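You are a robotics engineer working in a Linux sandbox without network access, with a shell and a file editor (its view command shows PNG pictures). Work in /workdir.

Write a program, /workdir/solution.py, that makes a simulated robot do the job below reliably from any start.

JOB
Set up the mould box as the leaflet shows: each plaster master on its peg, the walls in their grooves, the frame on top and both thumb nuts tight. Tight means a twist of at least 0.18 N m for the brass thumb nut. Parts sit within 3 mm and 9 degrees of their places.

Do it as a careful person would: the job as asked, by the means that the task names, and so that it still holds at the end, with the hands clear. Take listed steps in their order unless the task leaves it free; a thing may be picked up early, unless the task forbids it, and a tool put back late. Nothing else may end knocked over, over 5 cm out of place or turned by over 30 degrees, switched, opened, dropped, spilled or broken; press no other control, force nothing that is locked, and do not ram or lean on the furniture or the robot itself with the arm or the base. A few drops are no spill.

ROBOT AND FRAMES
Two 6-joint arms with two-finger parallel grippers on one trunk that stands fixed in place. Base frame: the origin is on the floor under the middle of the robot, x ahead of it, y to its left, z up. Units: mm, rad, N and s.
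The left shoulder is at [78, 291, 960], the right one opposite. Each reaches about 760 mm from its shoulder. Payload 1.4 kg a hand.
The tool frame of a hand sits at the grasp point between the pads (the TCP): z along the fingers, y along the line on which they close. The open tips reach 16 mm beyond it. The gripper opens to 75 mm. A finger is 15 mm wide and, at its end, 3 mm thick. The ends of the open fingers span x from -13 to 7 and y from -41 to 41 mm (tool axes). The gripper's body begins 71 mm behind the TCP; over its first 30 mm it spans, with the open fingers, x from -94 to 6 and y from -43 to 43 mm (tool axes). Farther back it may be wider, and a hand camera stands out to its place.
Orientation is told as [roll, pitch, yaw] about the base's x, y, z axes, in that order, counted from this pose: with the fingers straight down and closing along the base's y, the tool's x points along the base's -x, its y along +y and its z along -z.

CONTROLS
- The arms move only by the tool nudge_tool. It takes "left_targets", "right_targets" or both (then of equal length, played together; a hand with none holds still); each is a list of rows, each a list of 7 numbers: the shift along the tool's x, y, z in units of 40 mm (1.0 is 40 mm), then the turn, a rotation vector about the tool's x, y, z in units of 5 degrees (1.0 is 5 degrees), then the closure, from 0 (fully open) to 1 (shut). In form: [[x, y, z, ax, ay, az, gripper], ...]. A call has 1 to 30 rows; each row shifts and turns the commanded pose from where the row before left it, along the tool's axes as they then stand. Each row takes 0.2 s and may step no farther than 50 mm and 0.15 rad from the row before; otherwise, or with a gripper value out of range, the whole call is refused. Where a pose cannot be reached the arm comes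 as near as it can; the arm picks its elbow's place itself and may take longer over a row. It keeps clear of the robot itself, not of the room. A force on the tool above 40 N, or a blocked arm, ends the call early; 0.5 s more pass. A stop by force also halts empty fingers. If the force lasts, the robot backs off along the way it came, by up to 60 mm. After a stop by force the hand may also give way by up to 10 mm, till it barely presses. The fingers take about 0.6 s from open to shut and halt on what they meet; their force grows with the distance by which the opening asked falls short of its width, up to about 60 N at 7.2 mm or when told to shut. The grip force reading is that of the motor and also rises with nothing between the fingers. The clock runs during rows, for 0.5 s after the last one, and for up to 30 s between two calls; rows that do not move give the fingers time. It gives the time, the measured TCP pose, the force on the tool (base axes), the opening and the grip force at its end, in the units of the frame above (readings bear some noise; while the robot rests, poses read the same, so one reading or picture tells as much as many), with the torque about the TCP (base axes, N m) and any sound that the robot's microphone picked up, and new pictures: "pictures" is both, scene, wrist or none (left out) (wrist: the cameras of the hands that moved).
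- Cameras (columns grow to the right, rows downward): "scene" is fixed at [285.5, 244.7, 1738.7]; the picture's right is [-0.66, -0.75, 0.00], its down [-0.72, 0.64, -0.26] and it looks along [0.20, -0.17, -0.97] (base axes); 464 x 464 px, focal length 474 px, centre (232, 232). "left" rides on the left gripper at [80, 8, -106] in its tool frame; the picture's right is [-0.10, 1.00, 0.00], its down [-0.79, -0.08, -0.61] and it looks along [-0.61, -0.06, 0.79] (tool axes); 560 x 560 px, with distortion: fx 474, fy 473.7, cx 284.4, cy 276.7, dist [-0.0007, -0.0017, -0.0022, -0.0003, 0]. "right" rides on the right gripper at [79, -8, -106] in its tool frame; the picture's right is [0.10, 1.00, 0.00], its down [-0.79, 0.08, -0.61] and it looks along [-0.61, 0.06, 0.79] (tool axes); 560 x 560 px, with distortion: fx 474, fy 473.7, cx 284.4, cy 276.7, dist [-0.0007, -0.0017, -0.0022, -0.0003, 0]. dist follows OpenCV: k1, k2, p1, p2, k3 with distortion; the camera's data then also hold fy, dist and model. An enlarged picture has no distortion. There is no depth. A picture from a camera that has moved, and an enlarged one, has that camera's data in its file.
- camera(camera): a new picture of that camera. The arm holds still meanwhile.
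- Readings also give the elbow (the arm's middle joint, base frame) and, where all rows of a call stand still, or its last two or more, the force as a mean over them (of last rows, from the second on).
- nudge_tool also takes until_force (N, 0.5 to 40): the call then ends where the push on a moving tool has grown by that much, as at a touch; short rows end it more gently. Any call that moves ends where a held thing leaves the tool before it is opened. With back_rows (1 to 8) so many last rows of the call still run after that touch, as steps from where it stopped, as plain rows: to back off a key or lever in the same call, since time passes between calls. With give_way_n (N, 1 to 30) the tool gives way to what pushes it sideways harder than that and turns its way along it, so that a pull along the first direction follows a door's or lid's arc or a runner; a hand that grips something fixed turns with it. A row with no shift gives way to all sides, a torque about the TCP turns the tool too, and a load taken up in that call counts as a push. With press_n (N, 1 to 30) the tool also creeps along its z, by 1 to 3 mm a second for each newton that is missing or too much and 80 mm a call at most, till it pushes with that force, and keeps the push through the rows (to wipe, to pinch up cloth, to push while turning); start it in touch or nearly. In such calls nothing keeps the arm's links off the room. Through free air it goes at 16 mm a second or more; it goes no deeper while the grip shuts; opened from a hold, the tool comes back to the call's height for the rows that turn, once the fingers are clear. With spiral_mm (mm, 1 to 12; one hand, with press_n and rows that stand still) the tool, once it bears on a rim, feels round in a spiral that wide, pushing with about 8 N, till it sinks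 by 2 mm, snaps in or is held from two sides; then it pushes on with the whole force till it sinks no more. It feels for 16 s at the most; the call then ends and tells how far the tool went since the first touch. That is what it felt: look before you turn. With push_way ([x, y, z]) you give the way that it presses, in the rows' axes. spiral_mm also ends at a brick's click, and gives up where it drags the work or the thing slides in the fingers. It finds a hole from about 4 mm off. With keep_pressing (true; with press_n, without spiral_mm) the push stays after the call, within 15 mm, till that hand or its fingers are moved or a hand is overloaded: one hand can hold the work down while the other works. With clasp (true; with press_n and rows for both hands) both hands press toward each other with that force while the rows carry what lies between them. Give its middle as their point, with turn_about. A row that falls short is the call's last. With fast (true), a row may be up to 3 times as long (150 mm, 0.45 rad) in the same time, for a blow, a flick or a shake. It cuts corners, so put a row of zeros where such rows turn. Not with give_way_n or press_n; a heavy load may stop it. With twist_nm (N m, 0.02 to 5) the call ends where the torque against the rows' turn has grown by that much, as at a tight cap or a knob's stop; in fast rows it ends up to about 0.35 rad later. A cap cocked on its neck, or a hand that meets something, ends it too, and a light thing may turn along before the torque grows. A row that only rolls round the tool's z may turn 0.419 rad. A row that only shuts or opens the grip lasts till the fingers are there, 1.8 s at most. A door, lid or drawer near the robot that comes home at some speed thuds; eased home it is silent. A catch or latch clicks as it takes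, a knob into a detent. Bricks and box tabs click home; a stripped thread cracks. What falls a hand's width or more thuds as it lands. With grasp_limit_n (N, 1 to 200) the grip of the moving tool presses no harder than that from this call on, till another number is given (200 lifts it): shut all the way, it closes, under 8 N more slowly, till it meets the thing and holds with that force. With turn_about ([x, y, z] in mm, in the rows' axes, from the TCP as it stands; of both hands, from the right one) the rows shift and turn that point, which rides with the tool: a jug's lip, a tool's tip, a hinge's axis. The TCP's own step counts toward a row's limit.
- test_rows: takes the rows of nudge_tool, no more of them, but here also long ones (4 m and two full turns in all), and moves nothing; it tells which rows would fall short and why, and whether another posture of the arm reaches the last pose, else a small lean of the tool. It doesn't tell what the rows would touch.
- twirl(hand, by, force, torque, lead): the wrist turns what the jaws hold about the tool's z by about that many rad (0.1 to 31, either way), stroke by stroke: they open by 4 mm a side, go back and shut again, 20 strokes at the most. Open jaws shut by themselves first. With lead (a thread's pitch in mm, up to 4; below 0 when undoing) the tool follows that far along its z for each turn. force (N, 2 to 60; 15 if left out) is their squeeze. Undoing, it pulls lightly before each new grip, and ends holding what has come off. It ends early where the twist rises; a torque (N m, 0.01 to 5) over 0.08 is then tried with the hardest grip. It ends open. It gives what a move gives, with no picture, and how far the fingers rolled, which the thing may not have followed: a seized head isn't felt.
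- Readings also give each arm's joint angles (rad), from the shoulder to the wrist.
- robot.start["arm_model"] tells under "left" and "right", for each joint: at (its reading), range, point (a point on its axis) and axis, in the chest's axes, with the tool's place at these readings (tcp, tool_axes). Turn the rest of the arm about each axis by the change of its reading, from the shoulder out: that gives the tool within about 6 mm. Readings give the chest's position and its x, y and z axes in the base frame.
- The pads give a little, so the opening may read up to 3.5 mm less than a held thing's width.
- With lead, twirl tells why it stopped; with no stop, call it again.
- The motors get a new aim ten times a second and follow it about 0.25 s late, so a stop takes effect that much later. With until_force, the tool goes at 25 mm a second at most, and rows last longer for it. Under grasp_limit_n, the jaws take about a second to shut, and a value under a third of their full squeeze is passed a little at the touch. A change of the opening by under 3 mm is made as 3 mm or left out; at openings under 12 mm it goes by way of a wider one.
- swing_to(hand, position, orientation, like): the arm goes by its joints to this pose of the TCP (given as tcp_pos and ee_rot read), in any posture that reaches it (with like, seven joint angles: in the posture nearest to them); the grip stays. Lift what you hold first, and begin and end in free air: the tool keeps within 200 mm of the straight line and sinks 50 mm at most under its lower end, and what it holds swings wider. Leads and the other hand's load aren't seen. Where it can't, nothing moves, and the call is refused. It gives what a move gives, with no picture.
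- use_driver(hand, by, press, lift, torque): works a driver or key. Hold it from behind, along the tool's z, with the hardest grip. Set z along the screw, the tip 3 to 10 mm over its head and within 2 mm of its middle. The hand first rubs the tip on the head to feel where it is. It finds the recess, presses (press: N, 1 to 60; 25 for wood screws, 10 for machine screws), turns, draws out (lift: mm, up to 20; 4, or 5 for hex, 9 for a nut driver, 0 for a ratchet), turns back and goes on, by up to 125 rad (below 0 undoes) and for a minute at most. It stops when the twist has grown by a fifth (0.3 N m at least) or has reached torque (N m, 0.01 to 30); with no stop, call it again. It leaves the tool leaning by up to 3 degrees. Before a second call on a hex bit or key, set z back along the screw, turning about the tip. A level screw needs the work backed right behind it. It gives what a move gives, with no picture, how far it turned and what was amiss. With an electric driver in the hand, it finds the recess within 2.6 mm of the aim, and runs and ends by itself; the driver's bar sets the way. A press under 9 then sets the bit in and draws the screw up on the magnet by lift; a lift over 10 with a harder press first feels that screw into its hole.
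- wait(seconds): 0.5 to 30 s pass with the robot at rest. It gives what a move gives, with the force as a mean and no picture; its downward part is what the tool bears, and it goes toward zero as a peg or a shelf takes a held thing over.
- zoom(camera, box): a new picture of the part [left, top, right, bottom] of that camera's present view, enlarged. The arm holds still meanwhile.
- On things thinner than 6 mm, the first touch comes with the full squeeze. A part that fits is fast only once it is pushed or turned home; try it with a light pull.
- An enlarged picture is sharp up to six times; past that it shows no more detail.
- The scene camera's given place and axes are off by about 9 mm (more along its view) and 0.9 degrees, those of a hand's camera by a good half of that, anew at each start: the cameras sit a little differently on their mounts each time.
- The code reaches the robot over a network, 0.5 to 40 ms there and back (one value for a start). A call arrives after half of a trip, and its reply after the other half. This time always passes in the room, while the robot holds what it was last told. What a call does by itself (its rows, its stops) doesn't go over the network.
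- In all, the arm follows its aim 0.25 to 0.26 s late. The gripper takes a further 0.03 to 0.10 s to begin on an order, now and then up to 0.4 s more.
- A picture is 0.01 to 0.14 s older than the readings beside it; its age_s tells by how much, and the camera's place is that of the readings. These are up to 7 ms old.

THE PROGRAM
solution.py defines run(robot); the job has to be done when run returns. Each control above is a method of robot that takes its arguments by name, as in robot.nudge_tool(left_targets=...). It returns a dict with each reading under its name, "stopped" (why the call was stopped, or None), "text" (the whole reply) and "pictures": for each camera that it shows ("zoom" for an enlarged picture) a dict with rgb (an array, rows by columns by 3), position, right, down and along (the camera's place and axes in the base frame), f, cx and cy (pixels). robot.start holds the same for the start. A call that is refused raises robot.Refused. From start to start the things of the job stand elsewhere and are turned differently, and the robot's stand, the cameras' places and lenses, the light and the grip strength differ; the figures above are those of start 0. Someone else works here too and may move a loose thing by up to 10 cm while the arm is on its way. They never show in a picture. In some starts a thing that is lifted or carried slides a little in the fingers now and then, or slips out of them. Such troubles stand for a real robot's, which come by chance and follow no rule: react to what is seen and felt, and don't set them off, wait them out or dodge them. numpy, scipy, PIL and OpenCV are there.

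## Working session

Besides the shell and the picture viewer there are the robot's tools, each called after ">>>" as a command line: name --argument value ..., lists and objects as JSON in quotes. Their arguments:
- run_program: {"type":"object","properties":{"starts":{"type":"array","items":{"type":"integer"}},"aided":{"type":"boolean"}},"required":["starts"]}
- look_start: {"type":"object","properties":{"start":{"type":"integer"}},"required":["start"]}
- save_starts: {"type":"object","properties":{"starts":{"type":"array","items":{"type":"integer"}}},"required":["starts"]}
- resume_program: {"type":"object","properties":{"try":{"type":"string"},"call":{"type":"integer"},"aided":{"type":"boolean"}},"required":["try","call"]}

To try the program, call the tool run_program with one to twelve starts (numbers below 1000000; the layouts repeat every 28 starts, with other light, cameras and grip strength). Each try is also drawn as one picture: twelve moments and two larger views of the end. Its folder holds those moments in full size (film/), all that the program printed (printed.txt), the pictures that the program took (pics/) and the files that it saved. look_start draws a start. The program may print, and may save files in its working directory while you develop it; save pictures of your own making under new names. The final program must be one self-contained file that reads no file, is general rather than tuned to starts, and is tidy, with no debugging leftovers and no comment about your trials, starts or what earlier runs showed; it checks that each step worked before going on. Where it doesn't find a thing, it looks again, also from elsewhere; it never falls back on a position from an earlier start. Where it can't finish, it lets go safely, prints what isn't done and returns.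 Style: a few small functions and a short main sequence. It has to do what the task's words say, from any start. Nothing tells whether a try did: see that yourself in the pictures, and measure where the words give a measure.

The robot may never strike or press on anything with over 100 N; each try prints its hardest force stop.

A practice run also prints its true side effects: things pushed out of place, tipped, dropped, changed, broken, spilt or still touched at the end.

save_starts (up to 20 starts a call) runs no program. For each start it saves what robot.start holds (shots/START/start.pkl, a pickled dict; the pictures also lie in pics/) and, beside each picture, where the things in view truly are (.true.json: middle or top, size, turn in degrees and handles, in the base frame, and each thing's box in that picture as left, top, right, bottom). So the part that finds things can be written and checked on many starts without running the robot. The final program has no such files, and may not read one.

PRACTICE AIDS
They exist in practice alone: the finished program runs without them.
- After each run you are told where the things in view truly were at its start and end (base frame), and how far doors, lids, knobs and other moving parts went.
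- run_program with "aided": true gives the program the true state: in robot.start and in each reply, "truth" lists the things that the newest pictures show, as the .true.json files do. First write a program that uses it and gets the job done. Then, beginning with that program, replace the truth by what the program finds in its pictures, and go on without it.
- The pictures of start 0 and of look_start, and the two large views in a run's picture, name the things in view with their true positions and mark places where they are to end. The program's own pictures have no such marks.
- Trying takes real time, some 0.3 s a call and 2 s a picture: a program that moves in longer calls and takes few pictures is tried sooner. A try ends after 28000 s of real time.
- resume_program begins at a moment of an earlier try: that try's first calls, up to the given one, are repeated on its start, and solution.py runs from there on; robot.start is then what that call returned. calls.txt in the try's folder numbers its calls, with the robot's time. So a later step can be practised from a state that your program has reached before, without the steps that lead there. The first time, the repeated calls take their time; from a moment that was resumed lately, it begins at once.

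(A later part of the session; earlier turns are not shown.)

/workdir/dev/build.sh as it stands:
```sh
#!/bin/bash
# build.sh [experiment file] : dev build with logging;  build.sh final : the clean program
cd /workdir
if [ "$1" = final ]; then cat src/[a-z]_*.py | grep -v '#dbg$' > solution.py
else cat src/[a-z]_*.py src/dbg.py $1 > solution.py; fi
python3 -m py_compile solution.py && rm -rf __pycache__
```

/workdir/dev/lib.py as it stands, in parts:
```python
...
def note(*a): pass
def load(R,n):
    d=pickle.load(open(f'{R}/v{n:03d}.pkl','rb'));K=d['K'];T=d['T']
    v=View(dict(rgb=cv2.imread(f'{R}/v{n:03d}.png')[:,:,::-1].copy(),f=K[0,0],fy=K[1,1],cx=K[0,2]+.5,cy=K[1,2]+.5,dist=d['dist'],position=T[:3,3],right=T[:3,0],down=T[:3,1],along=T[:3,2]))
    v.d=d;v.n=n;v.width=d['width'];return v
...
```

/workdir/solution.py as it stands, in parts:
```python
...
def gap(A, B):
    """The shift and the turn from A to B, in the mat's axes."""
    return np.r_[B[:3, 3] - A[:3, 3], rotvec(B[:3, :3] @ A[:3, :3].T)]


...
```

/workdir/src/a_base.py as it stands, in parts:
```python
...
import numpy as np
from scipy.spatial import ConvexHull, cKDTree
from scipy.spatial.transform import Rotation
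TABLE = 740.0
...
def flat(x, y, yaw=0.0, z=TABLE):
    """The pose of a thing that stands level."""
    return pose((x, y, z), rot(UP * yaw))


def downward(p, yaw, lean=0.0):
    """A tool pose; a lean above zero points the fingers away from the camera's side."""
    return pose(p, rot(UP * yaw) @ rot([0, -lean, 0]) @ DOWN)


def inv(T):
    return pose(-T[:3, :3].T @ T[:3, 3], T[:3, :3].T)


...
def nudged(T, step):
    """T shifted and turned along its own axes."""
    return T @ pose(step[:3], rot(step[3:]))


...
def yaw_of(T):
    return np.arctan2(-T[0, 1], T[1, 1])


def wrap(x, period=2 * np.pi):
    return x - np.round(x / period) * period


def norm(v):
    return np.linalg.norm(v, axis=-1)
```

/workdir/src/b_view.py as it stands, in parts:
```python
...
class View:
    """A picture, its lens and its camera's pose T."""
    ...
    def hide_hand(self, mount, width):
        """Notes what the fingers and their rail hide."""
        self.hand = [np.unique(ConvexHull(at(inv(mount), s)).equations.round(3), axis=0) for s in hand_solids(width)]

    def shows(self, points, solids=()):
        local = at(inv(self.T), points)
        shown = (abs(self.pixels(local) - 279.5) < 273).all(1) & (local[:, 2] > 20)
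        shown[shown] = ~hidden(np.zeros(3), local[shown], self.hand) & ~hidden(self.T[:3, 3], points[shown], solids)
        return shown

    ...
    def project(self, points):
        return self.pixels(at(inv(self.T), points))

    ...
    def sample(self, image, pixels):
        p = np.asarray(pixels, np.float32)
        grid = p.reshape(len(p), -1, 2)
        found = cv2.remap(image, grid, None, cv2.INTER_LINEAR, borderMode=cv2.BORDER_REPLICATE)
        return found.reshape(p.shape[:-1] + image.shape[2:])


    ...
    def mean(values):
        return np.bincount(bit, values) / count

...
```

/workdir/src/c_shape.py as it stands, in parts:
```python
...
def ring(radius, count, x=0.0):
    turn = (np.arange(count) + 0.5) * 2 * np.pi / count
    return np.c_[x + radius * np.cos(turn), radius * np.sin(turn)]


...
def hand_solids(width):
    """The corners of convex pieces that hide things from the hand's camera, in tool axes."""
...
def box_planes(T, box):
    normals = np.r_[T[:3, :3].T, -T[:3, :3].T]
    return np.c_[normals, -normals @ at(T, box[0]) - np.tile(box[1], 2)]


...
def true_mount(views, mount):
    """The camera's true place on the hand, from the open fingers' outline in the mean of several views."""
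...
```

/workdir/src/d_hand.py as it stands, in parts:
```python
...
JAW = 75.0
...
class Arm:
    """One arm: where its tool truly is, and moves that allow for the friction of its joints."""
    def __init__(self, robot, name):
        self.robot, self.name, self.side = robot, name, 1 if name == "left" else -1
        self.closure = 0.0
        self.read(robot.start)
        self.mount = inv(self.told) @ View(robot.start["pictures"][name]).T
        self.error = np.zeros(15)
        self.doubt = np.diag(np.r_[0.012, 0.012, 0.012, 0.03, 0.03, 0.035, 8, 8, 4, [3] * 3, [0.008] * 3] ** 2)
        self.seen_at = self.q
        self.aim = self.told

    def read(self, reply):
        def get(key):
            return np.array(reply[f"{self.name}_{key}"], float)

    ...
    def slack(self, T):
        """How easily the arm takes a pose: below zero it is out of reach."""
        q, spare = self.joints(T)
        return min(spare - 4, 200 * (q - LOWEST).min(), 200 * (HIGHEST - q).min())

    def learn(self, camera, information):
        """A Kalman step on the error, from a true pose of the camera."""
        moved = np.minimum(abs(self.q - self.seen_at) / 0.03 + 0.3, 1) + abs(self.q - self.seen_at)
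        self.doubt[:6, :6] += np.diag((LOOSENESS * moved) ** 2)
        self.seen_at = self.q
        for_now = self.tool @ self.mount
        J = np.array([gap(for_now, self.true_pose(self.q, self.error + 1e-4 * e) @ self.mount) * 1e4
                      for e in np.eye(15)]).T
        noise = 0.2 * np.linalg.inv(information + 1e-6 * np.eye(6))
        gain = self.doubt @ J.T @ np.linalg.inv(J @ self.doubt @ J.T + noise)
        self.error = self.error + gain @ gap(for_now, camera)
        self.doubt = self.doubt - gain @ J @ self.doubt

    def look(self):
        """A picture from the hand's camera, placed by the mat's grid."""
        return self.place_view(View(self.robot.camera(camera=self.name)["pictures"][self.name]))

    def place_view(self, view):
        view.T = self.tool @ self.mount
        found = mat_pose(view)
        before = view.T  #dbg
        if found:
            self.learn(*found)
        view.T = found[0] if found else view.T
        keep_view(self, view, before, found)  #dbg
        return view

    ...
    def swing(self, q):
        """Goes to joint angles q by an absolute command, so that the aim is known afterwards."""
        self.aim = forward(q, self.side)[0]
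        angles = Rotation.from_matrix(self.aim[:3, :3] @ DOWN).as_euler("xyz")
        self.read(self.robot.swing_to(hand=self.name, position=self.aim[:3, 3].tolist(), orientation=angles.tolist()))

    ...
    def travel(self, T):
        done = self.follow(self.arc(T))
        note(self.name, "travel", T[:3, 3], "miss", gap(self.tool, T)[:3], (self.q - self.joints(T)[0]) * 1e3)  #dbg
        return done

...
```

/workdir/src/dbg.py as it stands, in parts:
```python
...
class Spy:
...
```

```bash
cd /workdir && cat > src/e_find.py <<'E'
# ---------------------------------------------------------------- finding things

CELL = 2.0
MAP_X, MAP_Y = np.arange(120, 900, CELL), np.arange(-460, 640, CELL)
MAP = np.stack(np.meshgrid(MAP_X, MAP_Y, indexing="ij"), -1)
ON_TABLE = (20, 20, 0, 0, 0, 0.3)


def slopes(views, shape, z):
    """A map of which way the shape's colour falls off at height z, as complex numbers."""
    points = np.dstack([MAP, np.full(MAP.shape[:2], z)])
    total, weights = 0, 0.02
    for view in views:
        tone = (view.smooth @ shape.colours[-1 if shape.colours is BLUE else 0]).astype("f4")
        pixels = view.project(points)
        level, tone = (cv2.GaussianBlur(view.sample(i, pixels), (0, 0), 0.7) for i in (view.smooth.mean(2), tone))
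        gx, gy = np.gradient(tone)
        weight = view.sample(view.clear, pixels) * np.minimum(400 / norm(points - view.T[:3, 3]), 1.2) ** 4
        total = total - weight * (gx + 1j * gy) / (np.hypot(gx, gy) + 0.06 * level + 2)
        weights = weights + weight
    return total / weights


def matches(field, places, outs, turns):
    """For each cell, how well an outline fits the slopes at its best turn, and that turn."""
    spectrum = fft.fft2(field.astype("c8"))
    best, turned = np.full(field.shape, -1.0), np.zeros(field.shape)
    for turn in turns:
        spots = places * np.exp(1j * turn) / CELL
        kernel = np.zeros(field.shape, "c8")
        np.add.at(kernel, (np.round(spots.real).astype(int), np.round(spots.imag).astype(int)), outs * np.exp(1j * turn))
        score = fft.ifft2(spectrum * fft.fft2(kernel).conj()).real / len(places)
        turned[score > best] = turn
        best = np.maximum(best, score)
    return best, turned


def peaks(score, count, apart):
    score, found = score.copy(), []
    for _ in range(count):
        found.append(np.unravel_index(score.argmax(), score.shape))
        score[norm(MAP - MAP[found[-1]]) < apart] = -1
    return found


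def covered(things, margin):
    """The cells near the things' footprints."""
    mask = np.zeros(MAP.shape[:2], bool)
    for shape, T in things:
        mask |= (abs((MAP - T[:2, 3]) @ T[:2, :2]) < shape.size[:2] + margin).all(2)
    return mask


def find_flat(shape, views, foot, allowed, count=1):
    """Poses of things with a flat top whose foot is at a given height."""
    field = slopes(views, shape, foot + shape.edges[0, 0, 2])
    turns = np.arange(0, np.pi, 2.5 / shape.size[0])
    score, turned = matches(field, shape.edges[:, 0] @ [1, 1j, 0], shape.edges[:, 2] @ [1, 1j, 0], turns)
    fits = [fit(shape, flat(*MAP[p], turned[p], foot), views, ON_TABLE) for p in peaks(score * allowed, count + 2, 25)]
    return sorted(fits, key=lambda f: -f[1])[:count]


def find_leaflet(views):
    """The pose of the leaflet's lower edge; its x points into the leaflet."""
    places = 1j * np.arange(-210, 210, 3.0)
    score, turned = matches(slopes(views, PLATE, TABLE + 3), places, -np.ones(len(places)), np.arange(-0.5, 0.5, 0.012))
    bright = sum(v.sample(v.smooth.mean(2) * v.clear, v.project(np.dstack([MAP, np.full(MAP.shape[:2], TABLE)]))) for v in views)
    p = peaks(score * (MAP[..., 0] > 500) * (MAP[..., 0] < 890), 1, 0)[0]
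    return flat(*MAP[p], turned[p]), score[p]


def best_turn(shape, T, views, turns, reach=4.0, solids=()):
    fits = [fit(shape, T @ flat(0, 0, turn, 0), views, ON_TABLE, reach, solids) for turn in turns]
    return max(fits, key=lambda f: f[1])


def nearest_views(views, T, count=3):
    seeing = [v for v in views if v.shows(at(T, CORNERS * [12, 12, 8] + [0, 0, 10])).all()]
    return sorted(seeing, key=lambda v: norm(v.T[:3, 3] - T[:3, 3]))[:count]


def brassy(view, T):
    colours = view.sample(view.smooth, view.project(at(T, np.c_[ring(9, 12), np.full(12, 15)].tolist() + np.c_[ring(13, 12), np.full(12, 8)].tolist())))[:, 0]
    return np.mean(colours[:, 2] < 0.6 * colours[:, 0] - 4)


def find_small(shapes, views, allowed, solids=()):
    """Poses and scores for small things of the given shapes that stand on the table."""
    circle = np.concatenate([ring(r, 40) @ [1, 1j] for r in (9, 11, 13, 15)])
    score = np.maximum(*(matches(slopes(views, s, TABLE + 11), circle, circle / abs(circle), [0])[0] for s in (FLOOR, NUT)))
    score = cv2.GaussianBlur(score, (0, 0), 1.5) * allowed
    spots = [flat(*MAP[p]) for p in peaks(score, len(shapes) + 4, 26)]
    table = []
    for T in spots:
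        near = nearest_views(views, T)
        brass = bool(near) and np.mean([brassy(v, T) for v in near]) > 0.15
        fits = {s: best_turn(s, T, near, np.arange(0, s.period - 0.01, np.pi / 6), 6, solids) if brass == (s is NUT) else (T, 0.0)
                for s in set(shapes)}
        table.append([fits[s] for s in shapes])
    rows, columns = linear_sum_assignment([[-f[1] for f in row] for row in table])
    return [table[rows[k]][columns[k]] for k in np.argsort(columns)]


def front_ahead(T, views):
    """The plate's pose, turned so that its white lettering is at -y."""
    strip = np.stack(np.meshgrid(np.arange(-22, 22), np.arange(-57, -47), [PLATE_TOP]), -1).reshape(-1, 3)
    turns, busy = [T, T @ flat(0, 0, np.pi, 0)], []
    for points in (at(U, strip) for U in turns):
        greys = [v.sample(v.rgb, v.project(points)).mean(-1) for v in views if v.shows(points).all()]
        busy.append(np.median([g.std() / g.mean() for g in greys] or [0.06]))
    return turns[int(np.argmax(busy))], busy


E
python3 - <<'E'
s=open('/workdir/src/b_view.py').read()
s=s.replace('''for s in hand_solids(width)]
''','''for s in hand_solids(width)]
        self.clear = np.pad(np.ones((548, 548), "f4"), 6)
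        for solid in hand_solids(width):
            cv2.fillConvexPoly(self.clear, cv2.convexHull(self.pixels(at(inv(mount), solid)).astype("i4")), 0)
        self.clear = cv2.erode(self.clear, np.ones((9, 9)))
''')
open('/workdir/src/b_view.py','w').write(s)
s=open('/workdir/src/a_base.py').read()
s=s.replace("from scipy.spatial import Con","from scipy import fft\nfrom scipy.optimize import linear_sum_assignment\nfrom scipy.spatial import Con")
open('/workdir/src/a_base.py','w').write(s)
E
cat > dev/tfind.py <<'E'
exec(open('/workdir/dev/lib.py').read())
import json
M=pickle.load(open('data/mounts.pkl','rb'))
def truth(s):
    out={}
    for f in glob.glob(f'shots/{s}/pics/*.true.json'):
        j=json.load(open(f));j=j if isinstance(j,list) else [x for x in j.values() if isinstance(x,list)][0]
        for t in j: out[(t['name'],tuple(t.get('centre',[0])))]=t
    return list(out.values())
def cmp(TR,name,T,sc,per):
    c=[t for t in TR if name in t['name']]
    if not c: return f'{name}: ? {sc:.2f}'
    t=min(c,key=lambda t:norm(T[:2,3]-t['centre'][:2]));d=T[:2,3]-t['centre'][:2]-[-12,15]
    return f"{name}: {d[0]:.0f},{d[1]:.0f},{np.degrees(wrap(yaw_of(T)-np.radians(t['yaw']),per)):.0f} s{sc:.2f}"
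for s in map(int,sys.argv[1:]):
    V=[load(f'runs/011_start{s}',n) for n in range(2,14)];t0=time.time();TR=truth(s)
    for v in V: v.hide_hand(M[s,v.d['name']],75)
    L,ls=find_leaflet(V);ok=(MAP-L[:2,3])@L[:2,0]<-5;ok|=abs((MAP-L[:2,3])@L[:2,1])>260
    out=[f'leaflet {L[:2,3]} {np.degrees(yaw_of(L)):.0f} {ls:.2f}'];known=[]
    for nm,sh,foot,cnt in (('plate',PLATE,740,1),('frame',FRAME,754,1),('holder',HOLDER,740,1),('long',LONG_WALL,745,2),('short',SHORT_WALL,745,2)):
        al=ok&~covered([k for k in known if k[0] is LONG_WALL],8)
        for T,sc in find_flat(sh,V,foot,al,cnt):
            if nm=='plate': T,b=front_ahead(T,V);out.append(str(np.round(b,2)))
            known.append((sh,T));out.append(cmp(TR,nm,T,sc,np.pi if nm!='plate' else 2*np.pi))
    t1=time.time()
    S=[WALL_BLOCK,DOUBLE_STEP,COLUMN,FLOOR,NUT,NUT]
    sol=[box_planes(T,b) for sh,T in known for b in sh.boxes]
    for nm,sh,(T,sc) in zip(('block','step','column','floor','nut','nut'),S,find_small(S,V,ok&~covered(known,6),sol)): out.append(cmp(TR,nm,T,sc,sh.period))
    print(s,' | '.join(out),f'{t1-t0:.0f}s {time.time()-t1:.0f}s',flush=True)
E
python3 dev/tfind.py 0 1 2 3 4 5 > /tmp/o1 2>&1 & python3 dev/tfind.py 6 7 8 9 10 11 > /tmp/o2 2>&1; wait; cat /tmp/o1 /tmp/o2
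```

```text
Traceback (most recent call last):
  File "/workdir/dev/tfind.py", line 28, in <module>
    for nm,sh,(T,sc) in zip(('block','step','column','floor','nut','nut'),S,find_small(S,V,ok&~covered(known,6),sol)): out.append(cmp(TR,nm,T,sc,sh.period))
                                                                            ~~~~~~~~~~^^^^^^^^^^^^^^^^^^^^^^^^^^^^^^
  File "<string>", line 788, in find_small
  File "<string>", line 776, in brassy
IndexError: too many indices for array: array is 1-dimensional, but 2 were indexed
Traceback (most recent call last):
  File "/workdir/dev/tfind.py", line 28, in <module>
    for nm,sh,(T,sc) in zip(('block','step','column','floor','nut','nut'),S,find_small(S,V,ok&~covered(known,6),sol)): out.append(cmp(TR,nm,T,sc,sh.period))
                                                                            ~~~~~~~~~~^^^^^^^^^^^^^^^^^^^^^^^^^^^^^^
  File "<string>", line 788, in find_small
  File "<string>", line 776, in brassy
IndexError: too many indices for array: array is 1-dimensional, but 2 were indexed
```

```bash
cd /workdir && python3 - <<'E'
s=open('/workdir/src/e_find.py').read()
i=s.index("    colours = view.sample(view.smooth, view.project(at(T, np.c_[ring(9");j=s.index("\n",i)
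s=s[:i]+'''    points = np.r_[np.c_[ring(9, 12), np.full(12, 15)], np.c_[ring(13, 12), np.full(12, 8)]]
    colours = view.sample(view.smooth, view.project(at(T, points)))'''+s[j:]
i=s.index("    bright = sum(");j=s.index("\n",i);s=s[:i]+s[j+1:]
open('/workdir/src/e_find.py','w').write(s)
E
export OMP_NUM_THREADS=1; python3 dev/tfind.py 0 1 2 3 4 5 > /tmp/o1 2>&1 & python3 dev/tfind.py 6 7 8 9 10 11 > /tmp/o2 2>&1; wait; cat /tmp/o1 /tmp/o2
```

```text
0 leaflet [680. -66.] -4 0.60 | [0.01 0.04] | plate: 1,0,-0 s0.93 | frame: 0,-0,-0 s0.95 | holder: -0,-0,-0 s0.47 | long: 0,0,0 s0.79 | long: 0,1,-0 s0.75 | short: 0,-0,0 s0.90 | short: -0,-0,0 s0.90 | block: -2,-4,-1 s0.54 | step: 0,0,0 s0.85 | column: 1,-1,-10 s0.64 | floor: 1,-0,1 s0.88 | nut: -1,1,1 s0.65 | nut: -1,-0,5 s0.67 7s 4s
1 leaflet [640.  74.] 8 0.82 | [0.09 0.  ] | plate: -1,1,-0 s0.90 | frame: -2,1,0 s0.84 | holder: -2,1,-0 s0.51 | long: -1,0,-0 s0.85 | long: -1,0,0 s0.83 | short: -1,0,0 s0.93 | short: -2,0,-0 s0.92 | block: -8,-13,-0 s0.37 | step: -1,1,-0 s0.88 | column: -2,0,2 s0.66 | floor: 67,311,30 s0.32 | nut: -2,1,12 s0.64 | nut: -2,1,9 s0.54 10s 4s
2 leaflet [726.  24.] 4 0.63 | [0.02 0.03] | plate: 0,-0,0 s0.95 | frame: 1,-0,0 s0.96 | holder: -0,-1,0 s0.43 | long: 1,-0,0 s0.77 | long: 1,-0,0 s0.73 | short: -0,-0,0 s0.94 | short: -0,-0,0 s0.91 | block: -5,-9,-45 s0.00 | step: -342,-243,94 s0.75 | column: -1,-1,2 s0.64 | floor: 355,243,-4 s0.67 | nut: -1,-1,-12 s0.62 | nut: -0,-0,6 s0.68 11s 4s
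3 leaflet [612.  78.] 6 0.83 | [0.1  0.03] | plate: -1,1,0 s0.92 | frame: -2,1,-0 s0.90 | holder: -1,1,-0 s0.54 | long: -2,1,-0 s0.80 | long: -2,1,-0 s0.80 | short: -1,2,-0 s0.91 | short: -3,-1,0 s0.83 | block: -15,-1,1 s0.41 | step: -1,2,-1 s0.79 | column: -2,2,9 s0.64 | floor: 47,363,-16 s0.33 | nut: -2,1,-12 s0.52 | nut: -2,1,5 s0.60 11s 5s
4 leaflet [646.  92.] 8 0.76 | [0.02 0.12] | plate: -1,1,0 s0.92 | frame: -1,1,-0 s0.96 | holder: -68,9,-0 s0.46 | long: -1,1,-0 s0.75 | long: -2,1,-0 s0.71 | short: -2,1,-0 s0.86 | short: -2,0,-0 s0.86 | block: -1,1,1 s0.96 | step: 8,-140,-116 s0.87 | column: -0,1,13 s0.74 | floor: 284,522,42 s1.00 | nut: -2,1,4 s0.56 | nut: 108,65,1 s0.00 12s 6s
5 leaflet [626.  50.] -7 0.77 | [0.14 0.01] | plate: -1,1,-0 s0.94 | frame: -1,0,0 s0.97 | holder: -69,-1,-0 s0.52 | long: -1,1,-0 s0.77 | long: -1,1,-0 s0.74 | short: -1,0,-0 s0.89 | short: -1,1,-0 s0.88 | block: -1,1,0 s0.95 | step: -1,1,-1 s0.79 | column: -1,1,-5 s0.69 | floor: -1,1,0 s0.84 | nut: -2,1,3 s0.65 | nut: -58,523,3 s0.00 7s 5s
6 leaflet [716. -48.] 6 0.71 | [0.02 0.08] | plate: 0,-1,-0 s0.95 | frame: 0,-1,0 s0.98 | holder: -67,2,0 s0.41 | long: 1,-1,0 s0.76 | long: 1,-0,0 s0.66 | short: 1,-1,0 s0.88 | short: 1,-1,0 s0.88 | block: 1,-1,1 s0.97 | step: 177,-59,116 s0.55 | column: 1,-1,-14 s0.75 | floor: 1,-0,1 s0.91 | nut: 0,-2,-12 s0.71 | nut: 0,-1,8 s0.71 10s 6s
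7 leaflet [664.  66.] -0 0.75 | [0.02 0.06] | plate: 1,1,-0 s0.94 | frame: 1,0,0 s0.94 | holder: ? 0.45 | long: 1,1,-0 s0.62 | long: 1,1,-0 s0.53 | short: 1,1,-0 s0.79 | short: 1,1,-0 s0.76 | block: 0,1,0 s0.93 | step: 1,1,-0 s0.87 | column: -0,1,3 s0.62 | floor: 1,0,0 s0.84 | nut: -0,1,3 s0.78 | nut: -1,1,-12 s0.58 13s 6s
8 leaflet [724. -78.] 9 0.72 | [0.1  0.02] | plate: 1,-0,0 s0.94 | frame: 1,0,0 s0.94 | holder: -61,27,0 s0.42 | long: 0,0,0 s0.81 | long: 0,-0,0 s0.77 | short: 1,0,0 s0.92 | short: 0,-0,0 s0.91 | block: 1,0,1 s0.92 | step: -0,-1,0 s0.80 | column: -0,-0,-14 s0.73 | floor: 0,0,1 s0.90 | nut: -1,-0,15 s0.67 | nut: -0,-1,-12 s0.61 10s 6s
9 leaflet [672.  84.] -8 0.69 | [0.01 0.03] | plate: -1,-0,0 s0.95 | frame: -0,0,-0 s0.96 | holder: -3,1,0 s0.44 | long: -0,-0,0 s0.90 | long: -1,-1,0 s0.83 | short: -1,-0,0 s0.90 | short: -1,-0,-0 s0.89 | block: -1,-0,-0 s0.93 | step: 252,53,21 s0.99 | column: -0,-0,14 s0.73 | floor: -1,-1,-0 s0.91 | nut: -1,0,-5 s0.63 | nut: -136,588,-2 s0.11 12s 5s
10 leaflet [612.  92.] -1 0.83 | [0.01 0.15] | plate: -2,0,1 s0.96 | frame: -1,1,-0 s0.97 | holder: -69,5,0 s0.50 | long: -1,1,0 s0.78 | long: -1,1,0 s0.76 | short: -1,1,0 s0.91 | short: -1,1,1 s0.90 | block: 232,54,-35 s0.64 | step: 203,43,-74 s1.00 | column: -1,1,-6 s0.81 | floor: -1,1,-0 s0.86 | nut: -2,1,-8 s0.59 | nut: -1,1,3 s0.76 7s 4s
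11 leaflet [744. 138.] 3 0.64 | [0.04 0.11] | plate: 0,1,0 s0.95 | frame: 1,1,-0 s0.96 | holder: -67,0,0 s0.46 | long: 0,1,0 s0.78 | long: 1,2,0 s0.75 | short: 0,1,0 s0.90 | short: 0,1,0 s0.89 | block: 1,1,-2 s0.91 | step: 1,1,-0 s0.81 | column: 1,1,-14 s0.77 | floor: -144,232,17 s0.46 | nut: -0,2,-4 s0.67 | nut: -1,1,14 s0.66 9s 4s
```

```bash
cd /workdir && cat > /tmp/t1.py <<'E'
exec(open('/workdir/dev/lib.py').read())
class Rb: start=pickle.load(open('shots/0/start.pkl','rb'))
A=[Arm(Rb,'left'),Arm(Rb,'right')]
X,Y=np.meshgrid(np.arange(770,180,-10),np.arange(570,-370,-10),indexing='ij');P=np.stack([X,Y,0*X+750],-1)
C=[]
HULL=CORNERS*[102,85,40]+[8,0,-110]
for a in A:
    v=View(Rb.start['pictures'][a.name]);v.hide_hand(a.mount,75);cl=cv2.erode(v.clear,np.ones((35,35)))
    for x in range(200,541,40):
      for y in range(0,441,55):
        for z in (940,990):
          for yaw in np.arange(-2,2.1,.4):
            for lean in (-.2,0,.2,.4):
                T=downward((x,y*a.side,z),yaw*a.side,lean)
                if a.slack(T)<15: continue
                H=at(T,HULL)
                if abs(H[:,1]).max()>520 or H[:,0].min()<130 or H[:,0].max()>620: continue
                v.T=T@a.mount;d=P-v.T[:3,3];dist=norm(d)
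                q=(cv2.remap(cl,v.project(P).astype('f4'),None,0)>0)*np.clip((600-dist)/150,0,1)*np.clip((-d[...,2]/dist-.5)/.2,0,1)
                C.append((a.side,x,y,z,round(yaw,1),lean,q.astype('f2')))
Q=np.array([c[-1].ravel() for c in C]).astype('f4');print(Q.shape)
U=lambda c:-np.exp(-1.3*c).mean(-1)
S=[]
for it in range(14*4):
    if len(S)==14: S.pop(0)
    c=Q[S].sum(0);S.append(int(np.exp(-1.3*Q).dot(np.exp(-1.3*c)).argmin()))
for k in sorted(S): print(C[k][:-1])
c=Q[S].sum(0).reshape(X.shape);print(c.min(),np.percentile(c,[1,5,50]))
cv2.imwrite('v/a.png',cv2.resize(cv2.applyColorMap((c*50).clip(0,255).astype('u1'),cv2.COLORMAP_JET),None,fx=6,fy=6,interpolation=0))
E
python3 /tmp/t1.py
```

```text
(4612, 5546)
(1, 280, 55, 990, np.float64(-1.6), 0)
(1, 320, 55, 990, np.float64(1.2), 0)
(1, 320, 275, 990, np.float64(1.2), 0)
(1, 320, 330, 990, np.float64(1.2), 0.2)
(1, 360, 220, 990, np.float64(-2.0), 0)
(1, 360, 330, 990, np.float64(2.0), 0)
(1, 440, 110, 990, np.float64(-0.0), 0.2)
(1, 480, 385, 990, np.float64(-0.0), 0.2)
(1, 520, 165, 990, np.float64(-0.4), 0.4)
(1, 520, 385, 990, np.float64(-0.0), 0.4)
(-1, 360, 385, 990, np.float64(-1.2), 0)
(-1, 400, 330, 990, np.float64(-1.6), 0)
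(-1, 480, 275, 990, np.float64(-0.4), 0.2)
(-1, 520, 165, 990, np.float64(-0.0), 0.4)
0.0 [0.5  0.92 2.  ]
```

View /workdir/v/a.png

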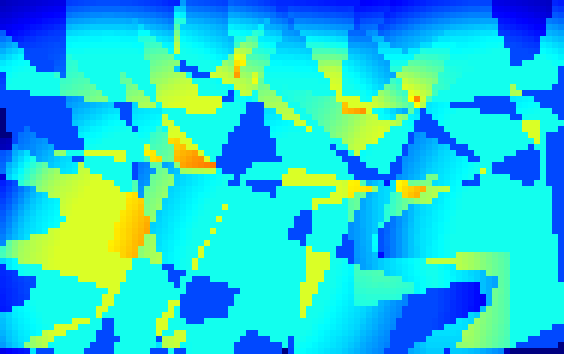

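```bash
cd /workdir && python3 - <<'E'
s=open('/tmp/t1.py').read()
s=s.replace("for a in A:\n","for a in A[:1]:\n").replace("np.arange(570,-370,-10)","np.arange(570,-571,-10)")
s=s.replace("q.astype('f2')","(q+q[:,::-1]).astype('f2')").replace("range(14*4)","range(8*6)").replace("len(S)==14","len(S)==8").replace("np.arange(-2,2.1,.4)","np.arange(-1.6,1.7,.4)").replace("range(200,541,40)","range(200,541,20)").replace("(940,990)","(990,1020)")
open('/tmp/t1.py','w').write(s)
E
python3 /tmp/t1.py
```

```text
(2344, 6785)
(1, 260, 275, 990, np.float64(1.6), 0)
(1, 280, 385, 990, np.float64(0.4), 0)
(1, 340, 220, 1020, np.float64(-1.2), 0.2)
(1, 340, 330, 990, np.float64(-1.2), 0.2)
(1, 420, 165, 1020, np.float64(-0.0), 0.2)
(1, 420, 385, 990, np.float64(0.8), 0.2)
(1, 520, 165, 990, np.float64(-0.0), 0.4)
(1, 520, 385, 990, np.float64(-0.0), 0.4)
0.0 [0.53 0.85 1.86]
```

View /workdir/v/a.png

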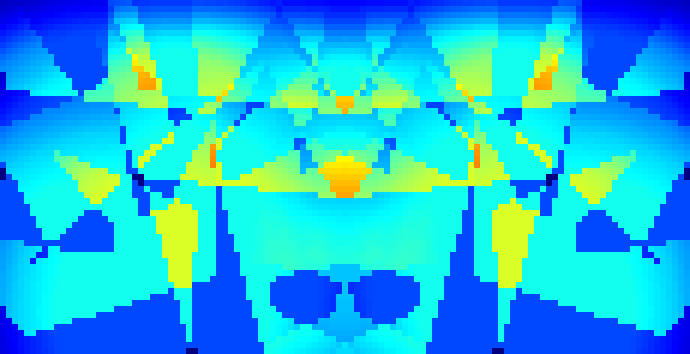

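```bash
cd /workdir && python3 - <<'E'
s=open('/workdir/src/d_hand.py').read()
s=s.replace('''        self.error = np.zeros(15)
        self.doubt = np.diag(np.r_[0.012, 0.012, 0.012, 0.03, 0.03, 0.035, 8, 8, 4, [3] * 3, [0.008] * 3] ** 2)
''','''        self.error = np.zeros(15)
        self.doubt = np.diag(np.r_[0.012, 0.012, 0.012, 0.04, 0.03, 0.05, 20, 20, 3, [4] * 3, [0.008] * 3] ** 2)
''')
s=s.replace('''    def learn(self, camera, information):
        """A Kalman step on the error, from a true pose of the camera."""
''','''    def correct(self, J, miss, noise):
        """A Kalman step on the error."""
        gain = self.doubt @ J.T @ np.linalg.inv(J @ self.doubt @ J.T + noise)
        self.error = self.error + gain @ miss
        self.doubt = self.doubt - gain @ J @ self.doubt

    def calibrate(self, views):
        """Finds where the camera truly sits from the open fingers in these views."""
        mount, score = true_mount(views, self.mount)
        note(self.name, "mount", (inv(self.mount) @ mount)[:3, 3], score)  #dbg
        self.error[9:] = gap(np.eye(4), nudged(np.eye(4), self.error[9:]) @ self.mount @ inv(mount))
        self.mount = mount
        self.correct(np.eye(15)[9:], -self.error[9:], np.diag(np.r_[[1.0] * 3, [0.006] * 3] ** 2))
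        for view in views:
            view.hide_hand(mount, JAW)

    def learn(self, camera, information):
        """Corrects the error by a true pose of the camera."""
''')
s=s.replace('''        noise = 0.2 * np.linalg.inv(information + 1e-6 * np.eye(6))
        gain = self.doubt @ J.T @ np.linalg.inv(J @ self.doubt @ J.T + noise)
        self.error = self.error + gain @ gap(for_now, camera)
        self.doubt = self.doubt - gain @ J @ self.doubt
''','''        self.correct(J, gap(for_now, camera), 0.2 * np.linalg.inv(information + 1e-6 * np.eye(6)))
''')
s=s.replace('''        view.T = found[0] if found else view.T
''','''        view.T = found[0] if found else view.T
        view.hide_hand(self.mount, self.width)
''')
open('/workdir/src/d_hand.py','w').write(s)
E
cat > dev/e6.py <<'E'
S=[(260,110,990,-1.5,0),(340,220,1020,-1.2,.2),(340,330,990,-1.2,.2),(420,165,1020,0,.2),(520,165,990,0,.4),(520,385,990,0,.4),(420,385,990,.8,.2),(260,275,990,1.5,0),(280,385,990,.4,0)]
def run(robot):
    robot=Spy(robot);L,R=Arm(robot,'left'),Arm(robot,'right')
    for a in (L,R):
        a.place_view(View(robot.start['pictures'][a.name]));a.swing(a.q)
        R.error[6:8]=L.error[6:8] if a is L else R.error[6:8]
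    R.travel(downward((240,-380,960),0))
    for a,o in ((L,R),(R,L)):
        V=[]
        for x,y,z,yaw,lean in S:
            a.travel(downward((x,y*a.side,z),yaw*a.side,lean));V.append(a.look())
        note('error',a.error[:6]*1e3,a.error[6:12],a.error[12:]*1e3)
        a.calibrate(V)
        note('error',a.error[:6]*1e3,a.error[6:12],a.error[12:]*1e3)
        a.travel(downward((240,380*a.side,960),0));a.look()
E
dev/build.sh dev/e6.py
```

```text
(no output)
```

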